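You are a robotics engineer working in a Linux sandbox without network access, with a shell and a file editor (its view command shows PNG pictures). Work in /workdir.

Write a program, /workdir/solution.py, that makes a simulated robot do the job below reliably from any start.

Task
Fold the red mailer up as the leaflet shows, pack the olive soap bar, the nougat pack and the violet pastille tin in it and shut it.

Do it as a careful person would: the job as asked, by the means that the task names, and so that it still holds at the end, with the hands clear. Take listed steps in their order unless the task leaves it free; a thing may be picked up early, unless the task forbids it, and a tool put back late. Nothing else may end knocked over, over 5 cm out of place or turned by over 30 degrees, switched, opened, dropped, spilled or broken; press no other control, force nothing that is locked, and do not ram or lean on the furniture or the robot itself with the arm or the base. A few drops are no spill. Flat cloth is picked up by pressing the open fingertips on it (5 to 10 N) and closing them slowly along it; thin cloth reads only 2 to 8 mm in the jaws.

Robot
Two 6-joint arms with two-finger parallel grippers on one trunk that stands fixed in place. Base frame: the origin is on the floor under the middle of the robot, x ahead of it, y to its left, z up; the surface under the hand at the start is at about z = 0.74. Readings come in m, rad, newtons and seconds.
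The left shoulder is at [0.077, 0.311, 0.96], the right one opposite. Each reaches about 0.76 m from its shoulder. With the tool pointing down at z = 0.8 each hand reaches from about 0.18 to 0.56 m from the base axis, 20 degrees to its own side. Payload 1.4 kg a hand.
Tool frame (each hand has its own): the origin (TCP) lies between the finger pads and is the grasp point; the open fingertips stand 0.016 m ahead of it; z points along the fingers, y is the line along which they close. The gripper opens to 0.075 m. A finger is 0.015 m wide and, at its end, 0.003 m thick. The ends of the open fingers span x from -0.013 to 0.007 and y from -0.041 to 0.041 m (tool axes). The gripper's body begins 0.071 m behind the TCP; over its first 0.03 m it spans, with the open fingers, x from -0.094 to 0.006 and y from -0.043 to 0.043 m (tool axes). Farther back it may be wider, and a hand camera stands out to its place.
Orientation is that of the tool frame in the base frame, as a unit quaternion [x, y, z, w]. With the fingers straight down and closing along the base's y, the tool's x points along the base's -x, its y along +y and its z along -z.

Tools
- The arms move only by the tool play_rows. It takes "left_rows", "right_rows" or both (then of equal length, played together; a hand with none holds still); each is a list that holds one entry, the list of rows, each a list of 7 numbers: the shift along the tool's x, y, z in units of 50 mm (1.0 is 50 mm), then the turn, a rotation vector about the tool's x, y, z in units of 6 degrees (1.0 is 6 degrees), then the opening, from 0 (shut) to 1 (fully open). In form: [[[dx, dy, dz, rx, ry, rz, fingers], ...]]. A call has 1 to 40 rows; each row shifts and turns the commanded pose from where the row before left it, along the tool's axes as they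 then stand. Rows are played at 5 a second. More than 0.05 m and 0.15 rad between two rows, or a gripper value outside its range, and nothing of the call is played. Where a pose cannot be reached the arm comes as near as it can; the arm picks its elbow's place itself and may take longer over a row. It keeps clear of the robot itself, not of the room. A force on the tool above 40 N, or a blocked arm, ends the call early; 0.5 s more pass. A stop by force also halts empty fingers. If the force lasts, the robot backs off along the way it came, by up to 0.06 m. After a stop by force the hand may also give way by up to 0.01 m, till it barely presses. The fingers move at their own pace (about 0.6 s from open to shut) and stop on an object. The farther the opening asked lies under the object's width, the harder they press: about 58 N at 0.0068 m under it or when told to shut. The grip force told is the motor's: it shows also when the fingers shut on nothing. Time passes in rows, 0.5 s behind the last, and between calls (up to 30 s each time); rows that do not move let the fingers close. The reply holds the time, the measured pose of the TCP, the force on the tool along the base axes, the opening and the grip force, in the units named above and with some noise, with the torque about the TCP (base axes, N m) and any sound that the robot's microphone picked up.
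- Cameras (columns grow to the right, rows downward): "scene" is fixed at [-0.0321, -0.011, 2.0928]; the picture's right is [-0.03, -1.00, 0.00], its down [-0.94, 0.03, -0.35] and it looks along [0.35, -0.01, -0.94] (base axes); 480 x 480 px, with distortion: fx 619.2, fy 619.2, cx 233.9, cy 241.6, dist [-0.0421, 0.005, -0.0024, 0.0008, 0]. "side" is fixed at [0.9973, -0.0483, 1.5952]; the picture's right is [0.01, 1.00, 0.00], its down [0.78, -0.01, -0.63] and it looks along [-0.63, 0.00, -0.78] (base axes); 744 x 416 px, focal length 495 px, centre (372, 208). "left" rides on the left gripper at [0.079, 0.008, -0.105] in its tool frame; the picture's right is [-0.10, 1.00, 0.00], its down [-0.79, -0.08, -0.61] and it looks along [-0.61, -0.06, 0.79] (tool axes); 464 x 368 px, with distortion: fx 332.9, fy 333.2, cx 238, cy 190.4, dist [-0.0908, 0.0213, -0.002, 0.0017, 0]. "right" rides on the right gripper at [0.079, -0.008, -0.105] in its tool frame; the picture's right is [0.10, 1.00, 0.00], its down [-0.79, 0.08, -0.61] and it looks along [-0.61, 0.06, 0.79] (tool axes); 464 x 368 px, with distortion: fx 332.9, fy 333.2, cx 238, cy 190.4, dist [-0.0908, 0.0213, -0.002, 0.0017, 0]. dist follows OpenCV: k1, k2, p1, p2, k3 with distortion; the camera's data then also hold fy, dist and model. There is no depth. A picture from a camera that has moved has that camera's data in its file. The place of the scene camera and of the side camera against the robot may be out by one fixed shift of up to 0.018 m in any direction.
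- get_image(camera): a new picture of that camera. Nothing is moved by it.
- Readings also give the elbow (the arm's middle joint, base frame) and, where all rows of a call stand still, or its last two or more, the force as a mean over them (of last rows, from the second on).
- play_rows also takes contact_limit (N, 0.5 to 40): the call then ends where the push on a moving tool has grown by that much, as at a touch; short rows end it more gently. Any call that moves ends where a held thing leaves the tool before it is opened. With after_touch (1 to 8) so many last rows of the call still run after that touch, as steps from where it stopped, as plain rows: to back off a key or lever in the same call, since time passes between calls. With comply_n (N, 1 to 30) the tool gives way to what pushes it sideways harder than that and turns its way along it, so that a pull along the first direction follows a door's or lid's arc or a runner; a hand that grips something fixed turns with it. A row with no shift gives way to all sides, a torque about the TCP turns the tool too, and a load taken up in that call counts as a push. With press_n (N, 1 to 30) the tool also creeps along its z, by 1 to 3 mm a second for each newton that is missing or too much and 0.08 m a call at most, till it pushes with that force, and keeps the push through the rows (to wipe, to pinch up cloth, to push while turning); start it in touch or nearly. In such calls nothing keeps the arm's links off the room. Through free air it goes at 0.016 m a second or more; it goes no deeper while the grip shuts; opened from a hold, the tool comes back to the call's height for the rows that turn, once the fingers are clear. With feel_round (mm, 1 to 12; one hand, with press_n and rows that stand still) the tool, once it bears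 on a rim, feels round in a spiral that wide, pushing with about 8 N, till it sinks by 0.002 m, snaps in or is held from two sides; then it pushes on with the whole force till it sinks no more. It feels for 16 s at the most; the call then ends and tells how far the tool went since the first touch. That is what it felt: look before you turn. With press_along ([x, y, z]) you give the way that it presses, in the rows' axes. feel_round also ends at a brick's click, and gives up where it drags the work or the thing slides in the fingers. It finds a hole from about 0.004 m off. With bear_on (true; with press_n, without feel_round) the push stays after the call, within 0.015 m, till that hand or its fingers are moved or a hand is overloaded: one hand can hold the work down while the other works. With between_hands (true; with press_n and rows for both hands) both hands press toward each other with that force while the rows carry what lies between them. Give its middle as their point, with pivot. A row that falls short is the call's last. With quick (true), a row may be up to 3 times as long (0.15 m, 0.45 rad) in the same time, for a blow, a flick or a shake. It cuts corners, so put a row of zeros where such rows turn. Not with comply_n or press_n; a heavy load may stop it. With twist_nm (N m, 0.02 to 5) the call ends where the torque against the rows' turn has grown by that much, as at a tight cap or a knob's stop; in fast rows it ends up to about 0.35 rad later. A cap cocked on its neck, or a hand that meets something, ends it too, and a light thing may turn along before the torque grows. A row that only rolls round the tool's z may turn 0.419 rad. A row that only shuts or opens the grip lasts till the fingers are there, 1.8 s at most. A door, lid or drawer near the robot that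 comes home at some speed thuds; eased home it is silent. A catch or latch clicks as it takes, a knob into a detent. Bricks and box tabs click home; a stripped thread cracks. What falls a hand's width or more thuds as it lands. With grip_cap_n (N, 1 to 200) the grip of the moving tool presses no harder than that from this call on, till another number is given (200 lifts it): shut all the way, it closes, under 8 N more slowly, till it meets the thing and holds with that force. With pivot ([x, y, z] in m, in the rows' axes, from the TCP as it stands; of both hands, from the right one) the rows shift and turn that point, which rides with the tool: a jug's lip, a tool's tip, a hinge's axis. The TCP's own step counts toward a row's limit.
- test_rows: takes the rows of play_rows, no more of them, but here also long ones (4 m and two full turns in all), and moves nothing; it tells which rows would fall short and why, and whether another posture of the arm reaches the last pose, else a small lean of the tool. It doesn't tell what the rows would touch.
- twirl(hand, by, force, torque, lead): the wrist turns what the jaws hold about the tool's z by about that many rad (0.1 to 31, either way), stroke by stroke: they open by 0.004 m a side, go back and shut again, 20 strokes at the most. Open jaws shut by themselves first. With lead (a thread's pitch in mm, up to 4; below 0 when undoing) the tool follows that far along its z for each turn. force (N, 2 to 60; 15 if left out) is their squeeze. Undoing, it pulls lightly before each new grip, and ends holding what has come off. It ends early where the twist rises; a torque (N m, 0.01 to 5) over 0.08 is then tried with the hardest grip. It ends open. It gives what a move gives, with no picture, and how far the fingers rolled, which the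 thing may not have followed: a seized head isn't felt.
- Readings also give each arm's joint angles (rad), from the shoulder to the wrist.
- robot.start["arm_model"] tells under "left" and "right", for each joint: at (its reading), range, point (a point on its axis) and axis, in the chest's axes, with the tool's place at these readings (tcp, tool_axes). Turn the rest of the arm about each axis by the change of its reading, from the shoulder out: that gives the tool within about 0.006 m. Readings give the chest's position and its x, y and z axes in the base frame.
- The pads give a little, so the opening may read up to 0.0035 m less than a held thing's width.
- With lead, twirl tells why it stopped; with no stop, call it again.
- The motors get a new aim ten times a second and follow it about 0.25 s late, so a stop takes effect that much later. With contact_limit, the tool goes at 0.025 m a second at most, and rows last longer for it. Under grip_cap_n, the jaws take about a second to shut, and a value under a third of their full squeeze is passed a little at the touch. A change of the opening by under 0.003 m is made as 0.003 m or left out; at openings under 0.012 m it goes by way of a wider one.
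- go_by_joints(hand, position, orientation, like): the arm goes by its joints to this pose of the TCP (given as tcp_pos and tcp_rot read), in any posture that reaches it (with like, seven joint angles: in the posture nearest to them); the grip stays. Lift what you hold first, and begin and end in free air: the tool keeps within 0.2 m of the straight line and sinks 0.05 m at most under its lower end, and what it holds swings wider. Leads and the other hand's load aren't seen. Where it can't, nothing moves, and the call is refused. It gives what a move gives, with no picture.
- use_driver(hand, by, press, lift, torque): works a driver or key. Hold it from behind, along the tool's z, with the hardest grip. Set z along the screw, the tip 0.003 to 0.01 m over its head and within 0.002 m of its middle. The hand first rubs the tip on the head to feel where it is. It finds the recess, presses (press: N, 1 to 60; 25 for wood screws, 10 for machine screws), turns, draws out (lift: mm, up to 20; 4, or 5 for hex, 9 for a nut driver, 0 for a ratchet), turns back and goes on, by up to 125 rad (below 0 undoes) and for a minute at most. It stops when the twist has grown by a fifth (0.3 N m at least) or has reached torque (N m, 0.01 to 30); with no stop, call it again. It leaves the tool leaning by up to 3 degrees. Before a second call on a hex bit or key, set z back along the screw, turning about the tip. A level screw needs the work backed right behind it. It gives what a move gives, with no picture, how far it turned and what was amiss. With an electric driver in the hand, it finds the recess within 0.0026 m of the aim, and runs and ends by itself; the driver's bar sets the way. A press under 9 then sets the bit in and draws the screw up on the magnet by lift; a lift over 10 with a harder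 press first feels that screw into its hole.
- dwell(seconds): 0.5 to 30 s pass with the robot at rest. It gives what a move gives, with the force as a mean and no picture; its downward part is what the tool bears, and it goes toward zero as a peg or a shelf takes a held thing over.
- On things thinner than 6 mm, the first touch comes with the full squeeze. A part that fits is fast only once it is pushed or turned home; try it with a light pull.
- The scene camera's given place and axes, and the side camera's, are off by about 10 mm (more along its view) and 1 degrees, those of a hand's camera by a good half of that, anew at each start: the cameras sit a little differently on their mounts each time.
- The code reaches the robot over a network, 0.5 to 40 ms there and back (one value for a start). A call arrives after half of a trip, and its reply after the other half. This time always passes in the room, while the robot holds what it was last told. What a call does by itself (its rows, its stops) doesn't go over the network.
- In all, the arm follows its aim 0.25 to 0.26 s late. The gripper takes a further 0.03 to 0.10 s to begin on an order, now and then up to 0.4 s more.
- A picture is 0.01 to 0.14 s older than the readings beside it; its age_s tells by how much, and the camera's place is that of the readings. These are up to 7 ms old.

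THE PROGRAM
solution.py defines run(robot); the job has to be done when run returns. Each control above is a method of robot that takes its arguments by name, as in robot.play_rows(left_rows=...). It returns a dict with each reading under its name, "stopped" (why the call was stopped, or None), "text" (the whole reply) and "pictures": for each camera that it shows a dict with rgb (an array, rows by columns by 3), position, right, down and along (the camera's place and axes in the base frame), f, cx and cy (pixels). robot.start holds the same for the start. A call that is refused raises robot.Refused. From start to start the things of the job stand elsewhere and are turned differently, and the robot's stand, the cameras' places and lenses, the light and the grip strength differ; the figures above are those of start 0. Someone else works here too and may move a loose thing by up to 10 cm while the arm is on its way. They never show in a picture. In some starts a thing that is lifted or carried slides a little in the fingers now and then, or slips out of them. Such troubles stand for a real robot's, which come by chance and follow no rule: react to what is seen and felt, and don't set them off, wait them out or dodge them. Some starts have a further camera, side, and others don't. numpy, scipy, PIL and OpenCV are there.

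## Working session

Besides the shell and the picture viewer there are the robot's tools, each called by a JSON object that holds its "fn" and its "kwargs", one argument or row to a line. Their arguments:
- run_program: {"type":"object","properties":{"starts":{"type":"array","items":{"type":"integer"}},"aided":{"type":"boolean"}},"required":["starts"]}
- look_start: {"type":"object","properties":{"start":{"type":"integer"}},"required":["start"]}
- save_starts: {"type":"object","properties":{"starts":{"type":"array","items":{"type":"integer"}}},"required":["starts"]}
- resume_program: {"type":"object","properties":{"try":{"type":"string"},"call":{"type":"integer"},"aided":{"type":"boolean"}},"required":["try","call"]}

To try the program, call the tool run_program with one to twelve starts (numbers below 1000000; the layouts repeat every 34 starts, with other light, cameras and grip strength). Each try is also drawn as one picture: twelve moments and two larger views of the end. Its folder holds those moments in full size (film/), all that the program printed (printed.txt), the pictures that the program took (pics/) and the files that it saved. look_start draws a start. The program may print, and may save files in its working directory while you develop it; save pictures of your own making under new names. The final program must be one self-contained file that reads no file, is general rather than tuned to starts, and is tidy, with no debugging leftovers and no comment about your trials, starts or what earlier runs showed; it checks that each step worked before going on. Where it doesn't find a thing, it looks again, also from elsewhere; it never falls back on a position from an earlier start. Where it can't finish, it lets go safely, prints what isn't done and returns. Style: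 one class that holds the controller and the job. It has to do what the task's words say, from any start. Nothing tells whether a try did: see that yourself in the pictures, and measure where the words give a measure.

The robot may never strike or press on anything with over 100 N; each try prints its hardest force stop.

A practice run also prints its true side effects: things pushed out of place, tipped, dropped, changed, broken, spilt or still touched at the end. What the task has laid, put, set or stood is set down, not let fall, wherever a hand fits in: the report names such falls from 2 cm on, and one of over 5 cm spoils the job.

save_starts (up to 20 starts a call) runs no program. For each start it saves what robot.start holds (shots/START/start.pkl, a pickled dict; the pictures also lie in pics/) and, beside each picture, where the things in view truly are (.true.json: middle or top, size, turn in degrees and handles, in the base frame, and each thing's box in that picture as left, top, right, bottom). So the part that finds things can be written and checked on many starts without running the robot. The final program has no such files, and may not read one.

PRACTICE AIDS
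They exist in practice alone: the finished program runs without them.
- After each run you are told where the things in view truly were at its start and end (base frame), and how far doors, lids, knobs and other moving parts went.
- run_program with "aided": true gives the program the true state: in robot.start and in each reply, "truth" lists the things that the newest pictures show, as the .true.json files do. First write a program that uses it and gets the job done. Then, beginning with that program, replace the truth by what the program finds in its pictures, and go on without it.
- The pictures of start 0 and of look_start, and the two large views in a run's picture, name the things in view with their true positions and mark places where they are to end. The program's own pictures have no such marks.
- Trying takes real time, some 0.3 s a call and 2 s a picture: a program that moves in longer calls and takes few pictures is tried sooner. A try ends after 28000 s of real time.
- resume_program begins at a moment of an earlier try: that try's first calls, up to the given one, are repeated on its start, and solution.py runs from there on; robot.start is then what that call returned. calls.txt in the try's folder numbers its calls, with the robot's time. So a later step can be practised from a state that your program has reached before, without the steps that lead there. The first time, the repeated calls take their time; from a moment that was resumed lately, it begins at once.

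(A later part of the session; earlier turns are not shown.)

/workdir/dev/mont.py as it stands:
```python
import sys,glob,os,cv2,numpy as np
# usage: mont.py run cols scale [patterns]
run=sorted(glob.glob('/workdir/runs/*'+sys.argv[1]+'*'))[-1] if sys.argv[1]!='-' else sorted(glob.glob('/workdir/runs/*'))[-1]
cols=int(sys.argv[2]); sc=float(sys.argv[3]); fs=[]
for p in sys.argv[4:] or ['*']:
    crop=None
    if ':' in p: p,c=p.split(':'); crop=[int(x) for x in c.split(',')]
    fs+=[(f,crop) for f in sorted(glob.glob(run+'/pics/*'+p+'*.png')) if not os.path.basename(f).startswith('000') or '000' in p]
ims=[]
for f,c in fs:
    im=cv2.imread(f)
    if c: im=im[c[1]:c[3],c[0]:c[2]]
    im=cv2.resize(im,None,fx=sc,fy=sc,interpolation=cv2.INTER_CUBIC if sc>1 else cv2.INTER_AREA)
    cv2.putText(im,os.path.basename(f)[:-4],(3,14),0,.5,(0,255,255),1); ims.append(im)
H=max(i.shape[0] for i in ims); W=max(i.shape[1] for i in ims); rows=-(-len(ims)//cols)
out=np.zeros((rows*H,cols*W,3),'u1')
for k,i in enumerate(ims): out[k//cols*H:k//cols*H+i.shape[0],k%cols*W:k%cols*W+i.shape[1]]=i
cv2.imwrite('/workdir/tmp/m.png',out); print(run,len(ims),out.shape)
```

{"fn": "run_program", "kwargs": {
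  "starts": [6,0,22],
  "aided": true
}}

```text
start 6: the program ran to its end; ended at 128 s after 103 calls; force stops 0; side effects: none; picture: runs/012_start6/film.png
truly, at the start (base frame, m): red mailer middle [0.417, -0.08, 0.741], turned -90.0 degrees; olive soap bar middle [0.566, 0.16, 0.748], turned -23.0 degrees; red mailer inside top [0.421, -0.08, 0.743], turned -90.0 degrees; nougat pack middle [0.536, -0.344, 0.748], turned -64.0 degrees; violet pastille tin middle [0.382, 0.238, 0.748], turned -32.0 degrees; red mailer right front ear middle [0.333, -0.194, 0.741], turned to -0.0 degrees (shut 90.0, open 0.0); red mailer front wall middle [0.332, -0.08, 0.741], turned to 0.0 degrees (shut 90.0, open 0.0); red mailer left front ear middle [0.333, 0.034, 0.741], turned to -0.0 degrees (shut 90.0, open 0.0); red mailer right outer wall middle [0.417, -0.205, 0.741], turned to -0.0 degrees (shut 90.0, open 0.0); red mailer right wall top middle [0.417, -0.24, 0.741], turned to 0.0 degrees (shut 90.0, open 0.0); red mailer left wall top middle [0.417, 0.08, 0.741], turned to 0.0 degrees (shut 90.0, open 0.0); red mailer left inner wall middle [0.417, 0.114, 0.741], turned to 0.0 degrees (shut 90.0, open 0.0); red mailer left outer wall middle [0.417, 0.045, 0.741], turned to -0.0 degrees (shut 90.0, open 0.0); red mailer right inner wall middle [0.417, -0.274, 0.741], turned to 0.0 degrees (shut 90.0, open 0.0); red mailer right back ear middle [0.501, -0.194, 0.741], turned to 0.0 degrees (shut 90.0, open 0.0); red mailer back wall middle [0.503, -0.08, 0.741], turned to -0.0 degrees (shut 90.0, open 0.0)
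truly, at the end (base frame, m): red mailer middle [0.417, -0.08, 0.741], turned -90.0 degrees; olive soap bar middle [0.566, 0.16, 0.748], turned -23.0 degrees; red mailer inside top [0.421, -0.08, 0.743], turned -90.0 degrees; nougat pack middle [0.536, -0.344, 0.748], turned -64.0 degrees; violet pastille tin middle [0.382, 0.238, 0.748], turned -32.0 degrees; small tower leg middle [0.299, -0.414, 0.766], turned -90.0 degrees; small tower leg middle [0.305, -0.483, 0.766], turned 90.0 degrees; tower arch middle [0.368, -0.435, 0.762], turned -90.0 degrees; small tower leg middle [0.299, -0.546, 0.766], turned 0.0 degrees; tower arch middle [0.368, -0.52, 0.762], turned -90.0 degrees; tower arch middle [0.42, -0.435, 0.762], turned -90.0 degrees; small tower leg middle [0.299, -0.603, 0.766], turned -90.0 degrees; tower arch middle [0.42, -0.52, 0.762], turned -90.0 degrees; large tower leg middle [0.497, -0.431, 0.773], turned 180.0 degrees; red mailer right inner wall middle [0.417, -0.274, 0.741], turned to 0.0 degrees (shut 90.0, open 0.0); large tower leg middle [0.487, -0.517, 0.773], turned -90.0 degrees
truly, parts that move: red mailer right front ear turns from 90 (shut) to 0 (open) degrees: -0 at the start, -0 to -0 on the way, -0 at the end; red mailer front wall turns from 90 (shut) to 0 (open) degrees: 0 at the start, 0 to 0 on the way, 0 at the end; red mailer left front ear turns from 90 (shut) to 0 (open) degrees: -0 at the start, -0 to -0 on the way, -0 at the end; red mailer right outer wall turns from 90 (shut) to 0 (open) degrees: -0 at the start, -0 to -0 on the way, -0 at the end; red mailer right wall top turns from 90 (shut) to 0 (open) degrees: 0 at the start, 0 to 0 on the way, 0 at the end; red mailer left wall top turns from 90 (shut) to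 0 (open) degrees: 0 at the start, 0 to 0 on the way, 0 at the end; red mailer left inner wall turns from 90 (shut) to 0 (open) degrees: 0 at the start, 0 to 0 on the way, 0 at the end; red mailer left outer wall turns from 90 (shut) to 0 (open) degrees: -0 at the start, -0 to -0 on the way, -0 at the end

start 0: the program ran to its end; ended at 131 s after 103 calls; force stops 0; side effects: none; picture: runs/012_start0/film.png
truly, at the start (base frame, m): red mailer middle [0.36, -0.084, 0.741], turned -91.0 degrees; olive soap bar middle [0.614, 0.182, 0.748], turned 46.0 degrees; red mailer inside top [0.364, -0.084, 0.743], turned -91.0 degrees; nougat pack middle [0.548, -0.297, 0.748], turned -77.0 degrees; violet pastille tin middle [0.386, 0.202, 0.748], turned 157.0 degrees; red mailer right front ear middle [0.274, -0.196, 0.741], turned to -0.0 degrees (shut 90.0, open 0.0); red mailer front wall middle [0.275, -0.083, 0.741], turned to 0.0 degrees (shut 90.0, open 0.0); red mailer right outer wall middle [0.358, -0.209, 0.741], turned to -0.0 degrees (shut 90.0, open 0.0); red mailer right wall top middle [0.358, -0.244, 0.741], turned to 0.0 degrees (shut 90.0, open 0.0); red mailer right inner wall middle [0.357, -0.278, 0.741], turned to 0.0 degrees (shut 90.0, open 0.0); red mailer right back ear middle [0.443, -0.199, 0.741], turned to 0.0 degrees (shut 90.0, open 0.0); red mailer back wall middle [0.446, -0.085, 0.741], turned to -0.0 degrees (shut 90.0, open 0.0); red mailer left front ear middle [0.278, 0.031, 0.741], turned to -0.0 degrees (shut 90.0, open 0.0); red mailer left outer wall middle [0.362, 0.041, 0.741], turned to -0.0 degrees (shut 90.0, open 0.0); red mailer left wall top middle [0.363, 0.076, 0.741], turned to 0.0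 degrees (shut 90.0, open 0.0); red mailer left back ear middle [0.446, 0.028, 0.741], turned to 0.0 degrees (shut 90.0, open 0.0)
truly, at the end (base frame, m): red mailer middle [0.36, -0.084, 0.741], turned -91.0 degrees; olive soap bar middle [0.614, 0.182, 0.748], turned 46.0 degrees; red mailer inside top [0.364, -0.084, 0.743], turned -91.0 degrees; nougat pack middle [0.548, -0.297, 0.748], turned -77.0 degrees; violet pastille tin middle [0.386, 0.202, 0.748], turned 157.0 degrees; small tower leg middle [0.299, -0.414, 0.766], turned -90.0 degrees; small tower leg middle [0.305, -0.483, 0.766], turned 90.0 degrees; tower arch middle [0.368, -0.435, 0.762], turned -90.0 degrees; small tower leg middle [0.299, -0.546, 0.766], turned 0.0 degrees; tower arch middle [0.368, -0.52, 0.762], turned -90.0 degrees; tower arch middle [0.42, -0.435, 0.762], turned -90.0 degrees; small tower leg middle [0.299, -0.603, 0.766], turned -90.0 degrees; tower arch middle [0.42, -0.52, 0.762], turned -90.0 degrees; red mailer right inner wall middle [0.357, -0.278, 0.741], turned to 0.0 degrees (shut 90.0, open 0.0); red mailer right wall top middle [0.358, -0.244, 0.741], turned to 0.0 degrees (shut 90.0, open 0.0); large tower leg middle [0.497, -0.431, 0.773], turned 180.0 degrees
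truly, parts that move: red mailer right front ear turns from 90 (shut) to 0 (open) degrees: -0 at the start, -0 to -0 on the way, -0 at the end; red mailer front wall turns from 90 (shut) to 0 (open) degrees: 0 at the start, 0 to 0 on the way, 0 at the end; red mailer right outer wall turns from 90 (shut) to 0 (open) degrees: -0 at the start, -0 to -0 on the way, -0 at the end; red mailer right wall top turns from 90 (shut) to 0 (open) degrees: 0 at the start, 0 to 0 on the way, 0 at the end; red mailer right inner wall turns from 90 (shut) to 0 (open) degrees: 0 at the start, 0 to 0 on the way, 0 at the end; red mailer right back ear turns from 90 (shut) to 0 (open) degrees: 0 at the start, 0 to 0 on the way, 0 at the end; red mailer back wall turns from 90 (shut) to 0 (open) degrees: -0 at the start, -0 to -0 on the way, -0 at the end; red mailer left front ear turns from 90 (shut) to 0 (open) degrees: -0 at the start, -0 to -0 on the way, -0 at the end

start 22: the program ran to its end; ended at 129 s after 103 calls; force stops 0; side effects: none; picture: runs/012_start22/film.png
truly, at the start (base frame, m): red mailer middle [0.453, -0.053, 0.741], turned -99.0 degrees; olive soap bar middle [0.606, 0.215, 0.748], turned 137.0 degrees; red mailer inside top [0.457, -0.054, 0.743], turned -99.0 degrees; nougat pack middle [0.409, -0.336, 0.748], turned 78.0 degrees; violet pastille tin middle [0.418, 0.244, 0.748], turned -60.0 degrees; red mailer right front ear middle [0.352, -0.152, 0.741], turned to -0.0 degrees (shut 90.0, open 0.0); red mailer right outer wall middle [0.433, -0.177, 0.741], turned to -0.0 degrees (shut 90.0, open 0.0); red mailer right wall top middle [0.427, -0.211, 0.741], turned to 0.0 degrees (shut 90.0, open 0.0); red mailer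 right inner wall middle [0.422, -0.245, 0.741], turned to 0.0 degrees (shut 90.0, open 0.0); red mailer front wall middle [0.369, -0.04, 0.741], turned to 0.0 degrees (shut 90.0, open 0.0); red mailer right back ear middle [0.518, -0.179, 0.741], turned to 0.0 degrees (shut 90.0, open 0.0); red mailer back wall middle [0.537, -0.067, 0.741], turned to -0.0 degrees (shut 90.0, open 0.0); small tower leg middle [0.349, -0.414, 0.766], turned -90.0 degrees; red mailer right lid wing middle [0.604, -0.184, 0.741], turned to 0.0 degrees (shut 90.0, open 0.0); red mailer left front ear middle [0.388, 0.072, 0.741], turned to -0.0 degrees (shut 90.0, open 0.0); tower arch middle [0.418, -0.435, 0.762], turned -90.0 degrees
truly, at the end (base frame, m): red mailer middle [0.453, -0.053, 0.741], turned -99.0 degrees; olive soap bar middle [0.606, 0.215, 0.748], turned 137.0 degrees; red mailer inside top [0.457, -0.054, 0.743], turned -99.0 degrees; nougat pack middle [0.409, -0.336, 0.748], turned 78.0 degrees; violet pastille tin middle [0.418, 0.244, 0.748], turned -60.0 degrees; small tower leg middle [0.349, -0.414, 0.766], turned -90.0 degrees; small tower leg middle [0.355, -0.483, 0.766], turned 90.0 degrees; small tower leg middle [0.349, -0.546, 0.766], turned 0.0 degrees; tower arch middle [0.418, -0.435, 0.762], turned -90.0 degrees; tower arch middle [0.418, -0.52, 0.762], turned -90.0 degrees; small tower leg middle [0.349, -0.603, 0.766], turned -90.0 degrees; tower arch middle [0.47, -0.435, 0.762], turned -90.0 degrees; tower arch middle [0.47, -0.52, 0.762], turned -90.0 degrees; red mailer right inner wall middle [0.422, -0.245, 0.741], turned to 0.0 degrees (shut 90.0, open 0.0); narrow tower shaft middle [0.39, -0.66, 0.761], turned -90.0 degrees; red mailer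 right wall top middle [0.427, -0.211, 0.741], turned to 0.0 degrees (shut 90.0, open 0.0)
truly, parts that move: red mailer right front ear turns from 90 (shut) to 0 (open) degrees: -0 at the start, -0 to -0 on the way, -0 at the end; red mailer right outer wall turns from 90 (shut) to 0 (open) degrees: -0 at the start, -0 to -0 on the way, -0 at the end; red mailer right wall top turns from 90 (shut) to 0 (open) degrees: 0 at the start, 0 to 0 on the way, 0 at the end; red mailer right inner wall turns from 90 (shut) to 0 (open) degrees: 0 at the start, 0 to 0 on the way, 0 at the end; red mailer front wall turns from 90 (shut) to 0 (open) degrees: 0 at the start, 0 to 0 on the way, 0 at the end; red mailer right back ear turns from 90 (shut) to 0 (open) degrees: 0 at the start, 0 to 0 on the way, 0 at the end; red mailer back wall turns from 90 (shut) to 0 (open) degrees: -0 at the start, -0 to -0 on the way, -0 at the end; red mailer right lid wing turns from 90 (shut) to 0 (open) degrees: 0 at the start, 0 to 0 on the way, 0 at the end
```

```bash
cd /workdir; for r in $(ls -d runs/* | tail -3); do echo $r; cut -c1-200 $r/log.txt | head -3; done; python3 dev/mont.py start6 8 .5 left right
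```

```text
runs/012_start0
runs/012_start22
runs/012_start6
/workdir/runs/012_start6 32 (736, 1856, 3)
```

View /workdir/tmp/m.png

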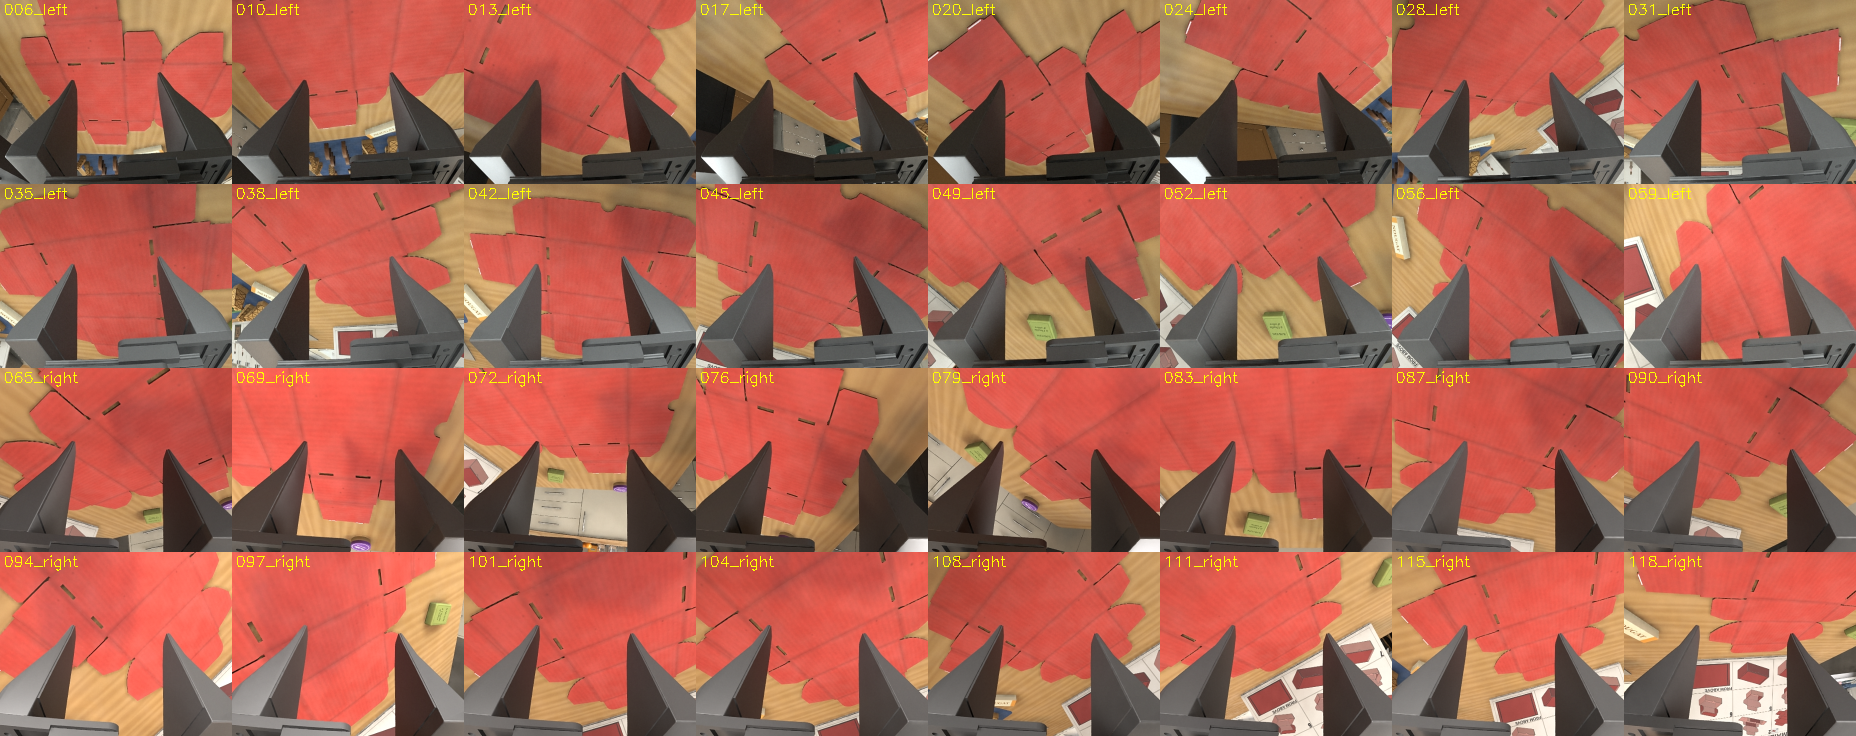

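```bash
cd /workdir; ls; ls dev runs | head -80
```

```text
__pycache__
dev
pics
runs
shots
solution.py
start0
tmp
dev:
base.py
e1.py
e2.py
e3.py
e4.py
kin.py
lg
mk.sh
mont.py

runs:
003_start0
004_start0
005_start0
006_start0
007_start6
008_start6
009_start6
010_start6
011_start6
012_start0
012_start22
012_start6
```

```bash
cd /workdir; cat dev/kin.py dev/base.py dev/e4.py dev/mk.sh dev/lg dev/mont.py; cat tmp/rect.py
```

```text
import numpy as np
from scipy.spatial.transform import Rotation as Rot
SIGN={'left':-1.0,'right':1.0}
LO=np.array([-2.583,-1.536,0.035,-1.536,0.035,-2.059]); HI=np.array([3.019,2.059,3.054,1.536,3.107,2.059])
def rx(a): c,s=np.cos(a),np.sin(a); return np.array([[1,0,0],[0,c,-s],[0,s,c]])
def ry(a): c,s=np.cos(a),np.sin(a); return np.array([[c,0,s],[0,1,0],[-s,0,c]])
def rz(a): c,s=np.cos(a),np.sin(a); return np.array([[c,-s,0],[s,c,0],[0,0,1]])
DOWN=np.diag([-1.,1,-1])
def fk(h,q,full=False):
    s=SIGN[h]; b=np.array([.06,-.3*s,.96])
    R=rz(s*q[0]); sh=b+R@[.02,0,0]
    R=R@ry(q[1]); el=sh+R@[0,0,.264]
    R=R@ry(q[2]-np.pi/2); wr=el+R@[.245,0,.06]
    R=R@ry(q[3]-np.pi/2); w=wr+R@[0,0,-.074]
    R=R@rx(-s*(q[4]-np.pi/2))@rz(-s*q[5])@DOWN
    p=w+R@[.044,0,.1663]
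    return (p,R,sh,el,wr,w) if full else (p,R)
def ik(h,p,R):
    """joint angles and the least margin to a limit (negative if out of reach)"""
    s=SIGN[h]; b=np.array([.06,-.3*s,.96])
    w=p-R@[.044,0,.1663]-b
    a=np.arctan2(w[1],w[0])
    M=rz(-a)@R@DOWN
    pitch=np.arctan2(M[0,2],M[2,2]); yaw=-np.arcsin(np.clip(M[1,2],-1,1)); roll=np.arctan2(M[1,0],M[1,1])
    r=np.hypot(w[0],w[1])-.02+.074*np.sin(pitch); z=w[2]+.074*np.cos(pitch)
    L1,L2=.264,np.hypot(.245,.06); d=np.hypot(r,z)
    c=(d*d-L1*L1-L2*L2)/(2*L1*L2); e=np.arccos(np.clip(c,-1,1))
    q1=np.arctan2(r,z)-np.arctan2(L2*np.sin(e),L1+L2*np.cos(e))
    q2=e+np.arctan2(.06,.245)
    q=np.array([s*a,q1,q2,pitch+np.pi-q1-q2,np.pi/2-s*yaw,-s*roll])
    m=min((q-LO).min(),(HI-q).min(),(L1+L2-d)*10)
    return q,m
if __name__=='__main__':
    import pickle
    s=pickle.load(open('shots/0/start.pkl','rb'))
    for h in SIGN:
        q=np.delete(s[h+'_joint angles'],2); p,R=fk(h,q); print(q,p,s[h+'_tcp_pos'],ik(h,p,R))
        for k in range(3):
            q=np.random.uniform([-1,-.3,.4,-1,.3,-2],[1,1.2,2.5,1.5,2.8,2]); print(np.abs(ik(h,*fk(h,q))[0]-q).max())
import re, pickle
HANDS=('left','right')
def ori(yaw=0,pitch=0,roll=0):
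    return rz(np.radians(yaw))@ry(-np.radians(pitch))@rx(np.radians(roll))@DOWN
TIP=np.array([0,0,.016])
def f3(a): return '['+' '.join('%.4f'%x for x in a)+']'
class Base:
    def __init__(self,robot):
        self.robot=robot; self.r=robot.start; self.logf=open('log.txt','w'); self.T={}; self.n=0
        self.cmd={h:self.pose(h) for h in HANDS}
        self.g={h:(1.0 if self.r[h+'_grip_width']>.07 else 0. if self.r[h+'_grip_width']<.005 else self.r[h+'_grip_width']/.075) for h in HANDS}
        self.take(self.r); self.shots=[]
    def log(self,*a):
        self.logf.write(' '.join(f3(x) if isinstance(x,(np.ndarray,list)) else str(x) for x in a)+'\n'); self.logf.flush()
    def take(self,r):
        if 'left_tcp_pos' in r: self.r=r
        self.fresh=set()
        for t in r.get('truth') or []: self.T[t['name'].replace('red mailer ','')]=t; self.fresh.add(t['name'].replace('red mailer ',''))
        m=re.search(r'(?im)^.*(sound|click|thud|heard).*$',r['text'])
        if m: self.log('   SOUND',m.group(0))
    def pose(self,h): return np.array(self.r[h+'_tcp_pos']),Rot.from_quat(self.r[h+'_tcp_rot']).as_matrix()
    def force(self,h): return np.array(self.r[h+'_ft_force'])
    def play(self,paths,**kw):
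        """paths: hand -> list of (p,R,g), one a row"""
        n=max(len(v) for v in paths.values())
        paths={h:list(v)+[v[-1]]*(n-len(v)) for h,v in paths.items()}
        for k in range(0,n,40):
            rows={}; st={}
            for h,v in paths.items():
                p,R=self.cmd[h]; out=[]; st[h]=[(p,R,self.g[h])]+v[k:k+40]
                for q,Q,g in v[k:k+40]:
                    m=ik(h,q,Q)[1]
                    if m<0: self.log('   UNREACH',h,q,round(m,3),ik(h,q,Q)[0])
                    out.append([float(x) for x in (*(R.T@(q-p)/.05),*(Rot.from_matrix(R.T@Q).as_rotvec()/np.radians(6)),g)]); p,R=q,Q
                rows[h+'_rows']=[out]
            r=self.robot.play_rows(**rows,**kw); self.take(r); self.n+=1
            if r['stopped'] or 'short' in r['text']:
                self.log('   STOP',r['stopped'],[l for l in r['text'].split('\n') if 'short' in l or 'stopped' in l].__str__())
            m=re.search(r'stopped in row (\d+)',r['text'])
            for h in paths:
                if m:
                    i=int(m.group(1)); a,b=st[h][i-1],st[h][i]; d=b[0]-a[0]; L=np.linalg.norm(d)
                    self.cmd[h]=(a[0]+d/L*((self.pose(h)[0]-a[0])@d/L) if L>1e-6 else a[0],b[1]); self.g[h]=b[2]
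                else:
                    self.cmd[h]=st[h][-1][:2]; self.g[h]=st[h][-1][2]
            if m: return False
        return True
    def path(self,h,way,step=.025,turn=.12):
        """way: list of (p,R,g), None keeps"""
        p,R=self.cmd[h]; g=self.g[h]; out=[]
        for w in way:
            q,Q,G=(list(w)+[None,None])[:3]
            q=p if q is None else np.array(q,float); Q=R if Q is None else Q; G=g if G is None else G
            v=Rot.from_matrix(R.T@Q).as_rotvec()
            n=int(max(1,np.ceil(max(np.linalg.norm(q-p)/step,np.linalg.norm(v)/turn)-1e-6)))
            out+=[(p+(q-p)*i/n,R@Rot.from_rotvec(v*i/n).as_matrix(),g+(G-g)*i/n) for i in range(1,n+1)]
            p,R,g=q,Q,G
        return out
    def go(self,h,*way,step=.025,turn=.12,**kw): return self.play({h:self.path(h,way,step,turn)},**kw)
    def both(self,l,r,step=.025,**kw): return self.play({'left':self.path('left',l,step),'right':self.path('right',r,step)},**kw)
    def pic(self,c):
        r=self.robot.get_image(camera=c); self.take(r); self.n+=1
        self.shots.append(dict(n=self.n,cam=c,pic=r['pictures'][c],r={k:v for k,v in self.r.items() if k not in('pictures','text')},truth=r.get('truth')))
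        return r['pictures'][c]
    def save(self): pickle.dump(self.shots,open('shots.pkl','wb'))
    def st(self,tag,h):
        p,R=self.pose(h); self.log('#%d'%self.n,tag,h[0],'p',p,'err',str(np.round((p-self.cmd[h][0])*1000,1)),'F',str(self.force(h)),'w',self.r[h+'_grip_width'])
    def ang(self,tag=''):
        m=self.T['red mailer']
        self.log('   ',tag,'M',str(m['centre']),m['yaw'],'t',m['tilt'],' '.join(''.join(w[0] for w in k.split()).upper()+'=%.0f'%t['now']+('' if k in self.fresh else '?') for k,t in sorted(self.T.items()) if 'now' in t and abs(t['now'])>.9))
    def frame(self):
        m=self.T['red mailer']; self.c=np.array([*m['centre'][:2],.74]); self.a=m['yaw']; self.Rm=rz(np.radians(self.a))
    def W(self,u,v,z): return self.c+self.Rm@[u,v,z]
    def tip(self,h,p,R=None,g=None,off=(0,0,.016)):
        R=self.cmd[h][1] if R is None else R
        return (np.array(p)-R@np.array(off),R,g)
def run(robot):
    J=Base(robot)
    park={'left':([.25,.42,.98],ori(0)),'right':([.25,-.42,.98],ori(0))}
    J.both([park['left']],[park['right']])
    J.pic('scene'); J.pic('side'); J.frame(); W=J.W
    rng=np.random.default_rng(1)
    for h in HANDS:
        s=SIGN[h]; k=0; q0=ik(h,*J.cmd[h])[0]
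        cands=[]
        while len(cands)<16:
            yaw=s*rng.uniform(-60,150); R=rz(np.radians(s*rng.uniform(0,100)))@ry(-np.radians(rng.uniform(0,50))); 
            z=R@[0,0,-1]; R=Rot.align_vectors([z],[[0,0,-1]])[0].as_matrix()@ori(yaw)
            d=R@[-.45,0,.89]
            if d[2]>-.5: continue
            cam=W(rng.uniform(-.1,.1),rng.uniform(-.05,.12),0)-d*rng.uniform(.2,.3)
            p=cam-R@[.079,0,-.105]
            q,m=ik(h,p,R)
            if m>.1 and p[2]>.81 and cam[2]>.84 and cam[0]>.22 and -s*p[1]>-.15 and p[0]>.25: cands.append((q,p,R))
        while cands:
            i=int(np.argmin([np.abs(c[0]-q0).max() for c in cands])); q,p,R=cands.pop(i)
            n=int(np.abs(q-q0).max()/.07)+2
            rows=[]
            for t in np.linspace(0,1,n+1)[1:]:
                a,b=fk(h,q0+(q-q0)*t); rows.append((a,b,1))
            J.play({h:J.path(h,rows,.045,.14)}); J.take(robot.dwell(seconds=.5)); J.pic(h); q0=q
        q=ik(h,*[np.array(x) for x in park[h]])[0]
        J.go(h,(J.cmd[h][0]+[0,0,.05],))
        q0=ik(h,*J.cmd[h])[0]
        J.play({h:J.path(h,[(*fk(h,q0+(q-q0)*t),1) for t in np.linspace(0,1,30)[1:]],.045,.14)})
    J.save()
#!/bin/bash
cd /workdir; (sed '/^if __name__/,$d' dev/kin.py; cat dev/base.py; for f in "$@"; do cat dev/$f.py; done) > solution.py; python3 -m py_compile solution.py
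#!/bin/bash
cd /workdir; sed -e ':a;N;$!ba;s/\n    */ | /g' $(ls -d runs/*$1* | tail -1)/log.txt | sed 's/\[0\./[./g; s/ 0\./ ./g; s/  */ /g'
import sys,glob,os,cv2,numpy as np
# usage: mont.py run cols scale [patterns]
run=sorted(glob.glob('/workdir/runs/*'+sys.argv[1]+'*'))[-1] if sys.argv[1]!='-' else sorted(glob.glob('/workdir/runs/*'))[-1]
cols=int(sys.argv[2]); sc=float(sys.argv[3]); fs=[]
for p in sys.argv[4:] or ['*']:
    crop=None
    if ':' in p: p,c=p.split(':'); crop=[int(x) for x in c.split(',')]
    fs+=[(f,crop) for f in sorted(glob.glob(run+'/pics/*'+p+'*.png')) if not os.path.basename(f).startswith('000') or '000' in p]
ims=[]
for f,c in fs:
    im=cv2.imread(f)
    if c: im=im[c[1]:c[3],c[0]:c[2]]
    im=cv2.resize(im,None,fx=sc,fy=sc,interpolation=cv2.INTER_CUBIC if sc>1 else cv2.INTER_AREA)
    cv2.putText(im,os.path.basename(f)[:-4],(3,14),0,.5,(0,255,255),1); ims.append(im)
H=max(i.shape[0] for i in ims); W=max(i.shape[1] for i in ims); rows=-(-len(ims)//cols)
out=np.zeros((rows*H,cols*W,3),'u1')
for k,i in enumerate(ims): out[k//cols*H:k//cols*H+i.shape[0],k%cols*W:k%cols*W+i.shape[1]]=i
cv2.imwrite('/workdir/tmp/m.png',out); print(run,len(ims),out.shape)
import pickle, json, numpy as np, cv2, sys
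from PIL import Image
def proj(p,X):
    d=X-p['position']; z=d@p['along']; x=d@p['right']/z; y=d@p['down']/z
    if 'dist' in p:
        k1,k2,p1,p2,k3=p['dist']; r2=x*x+y*y; s=1+k1*r2+k2*r2*r2+k3*r2**3
        x,y=x*s+2*p1*x*y+p2*(r2+2*x*x), y*s+p1*(r2+2*y*y)+2*p2*x*y
    return p['f']*x+p['cx'], p.get('fy',p['f'])*y+p['cy']
out=[]
for i,cam in [(3,'scene'),(6,'scene'),(6,'side'),(18,'scene')]:
    s=pickle.load(open(f'shots/{i}/start.pkl','rb'))
    T={t['name']:t for t in json.load(open(f'shots/{i}/pics/000_{cam}.true.json'))['things']}
    m=T['red mailer'];c=np.array(m['centre']); a=np.radians(m['yaw'])
    u,v=np.meshgrid(np.arange(-.26,.26,.0006),np.arange(.36,-.16,-.0006))
    X=np.stack([c[0]+np.cos(a)*u-np.sin(a)*v,c[1]+np.sin(a)*u+np.cos(a)*v,0*u+.743],-1)
    px,py=proj(s['pictures'][cam],X)
    out.append(cv2.remap(s['pictures'][cam]['rgb'],px.astype('f'),py.astype('f'),cv2.INTER_CUBIC))
Image.fromarray(np.vstack([np.hstack(out[:2]),np.hstack(out[2:])])).save('tmp/rect.png')
```

View /workdir/start0/pics/000_scene.png

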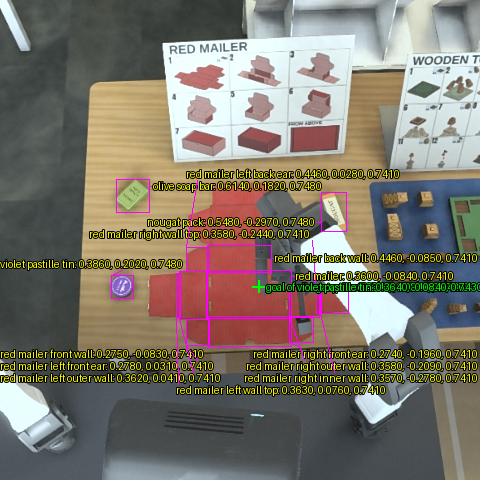

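View /workdir/start0/pics/000_side.png

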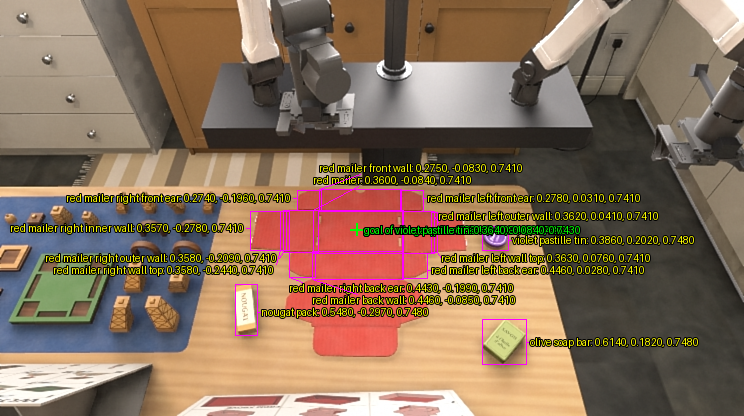

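```bash
cd /workdir; ls runs/012_start6 runs/012_start6/pics | head -60; python3 dev/mont.py 012_start6 4 0.8 '*left'; cat shots/0/pics/000_scene.true.json | head -c 5000
```

```text
runs/012_start6:
calls.txt
film
film.png
log.txt
pics
printed.txt
shots.pkl
solution.py

runs/012_start6/pics:
000_left.json
000_left.png
000_right.json
000_right.png
000_scene.json
000_scene.png
000_side.json
000_side.png
002_scene.json
002_scene.png
003_side.json
003_side.png
006_left.json
006_left.png
010_left.json
010_left.png
013_left.json
013_left.png
017_left.json
017_left.png
020_left.json
020_left.png
024_left.json
024_left.png
028_left.json
028_left.png
031_left.json
031_left.png
035_left.json
035_left.png
038_left.json
038_left.png
042_left.json
042_left.png
045_left.json
045_left.png
049_left.json
049_left.png
052_left.json
052_left.png
056_left.json
056_left.png
059_left.json
059_left.png
065_right.json
065_right.png
069_right.json
069_right.png
072_right.json
/workdir/runs/012_start6 16 (1176, 1484, 3)
{"time_s": 0.0, "things": [{"name": "red mailer", "centre": [0.36, -0.084, 0.741], "size": [0.186, 0.108, 0.003], "yaw": -91.0, "tilt": 0, "foot_top_z": [0.74, 0.743], "box": [206, 270, 291, 318]}, {"name": "olive soap bar", "centre": [0.614, 0.182, 0.748], "size": [0.046, 0.07, 0.017], "yaw": 46.0, "tilt": 0, "foot_top_z": [0.74, 0.757], "box": [116, 179, 149, 212]}, {"name": "red mailer inside", "top": [0.364, -0.084, 0.743], "size": [0.142, 0.081], "yaw": -91.0}, {"name": "nougat pack", "centre": [0.548, -0.297, 0.748], "size": [0.032, 0.095, 0.017], "yaw": -77.0, "tilt": 0, "foot_top_z": [0.74, 0.757], "box": [321, 192, 346, 231]}, {"name": "violet pastille tin", "centre": [0.386, 0.202, 0.748], "size": [0.05, 0.05, 0.017], "yaw": 157.0, "tilt": 0, "foot_top_z": [0.74, 0.757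], "box": [111, 275, 133, 298]}, {"name": "red mailer right front ear", "centre": [0.274, -0.196, 0.741], "handles": [[0.278, -0.215, 0.741]], "moves": "turns", "axis": [-1.0, 0.02, 0.0], "pivot": [0.273, -0.173, 0.741], "now": -0.0, "shut_open": [90.0, 0.0], "box": [289, 316, 313, 342]}, {"name": "red mailer front wall", "centre": [0.275, -0.083, 0.741], "moves": "turns", "axis": [0.02, 1.0, 0.0], "pivot": [0.306, -0.083, 0.741], "now": 0.0, "shut_open": [90.0, 0.0], "box": [208, 316, 291, 346]}, {"name": "red mailer right outer wall", "centre": [0.358, -0.209, 0.741], "moves": "turns", "axis": [-1.0, 0.02, 0.0], "pivot": [0.359, -0.177, 0.741], "now": -0.0, "shut_open": [90.0, 0.0], "box": [289, 285, 319, 317]}, {"name": "red mailer right wall top", "centre": [0.358, -0.244, 0.741], "moves": "turns", "axis": [-1.0, 0.02, 0.0], "pivot": [0.358, -0.24, 0.741], "now": 0.0, "shut_open": [90.0, 0.0], "box": [316, 291, 321, 313]}, {"name": "red mailer right inner wall", "centre": [0.357, -0.278, 0.741], "handles": [[0.357, -0.301, 0.741]], "moves": "turns", "axis": [-1.0, 0.02, 0.0], "pivot": [0.358, -0.247, 0.741], "now": 0.0, "shut_open": [90.0, 0.0], "box": [320, 285, 348, 313]}, {"name": "red mailer right back ear", "centre": [0.443, -0.199, 0.741], "handles": [[0.438, -0.217, 0.741]], "moves": "turns", "axis": [-1.0, 0.02, 0.0], "pivot": [0.445, -0.175, 0.741], "now": 0.0, "shut_open": [90.0, 0.0]}, {"name": "red mailer back wall", "centre": [0.446, -0.085, 0.741], "moves": "turns", "axis": [-0.02, -1.0, 0.0], "pivot": [0.414, -0.085, 0.741], "now": -0.0, "shut_open": [90.0, 0.0], "box": [207, 245, 271, 272]}, {"name": "red mailer left front ear", "centre": [0.278, 0.031, 0.741], "handles": [[0.282, 0.049, 0.741]], "moves": "turns", "axis": [1.0, -0.02, 0.0], "pivot": [0.276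, 0.007, 0.741], "now": -0.0, "shut_open": [90.0, 0.0], "box": [186, 319, 209, 345]}, {"name": "red mailer left outer wall", "centre": [0.362, 0.041, 0.741], "moves": "turns", "axis": [1.0, -0.02, 0.0], "pivot": [0.362, 0.009, 0.741], "now": -0.0, "shut_open": [90.0, 0.0], "box": [179, 271, 207, 319]}, {"name": "red mailer left wall top", "centre": [0.363, 0.076, 0.741], "moves": "turns", "axis": [1.0, -0.02, 0.0], "pivot": [0.363, 0.072, 0.741], "now": 0.0, "shut_open": [90.0, 0.0], "box": [176, 273, 180, 317]}, {"name": "red mailer left back ear", "centre": [0.446, 0.028, 0.741], "handles": [[0.443, 0.047, 0.741]], "moves": "turns", "axis": [1.0, -0.02, 0.0], "pivot": [0.448, 0.004, 0.741], "now": 0.0, "shut_open": [90.0, 0.0], "box": [186, 247, 208, 271]}]}
```

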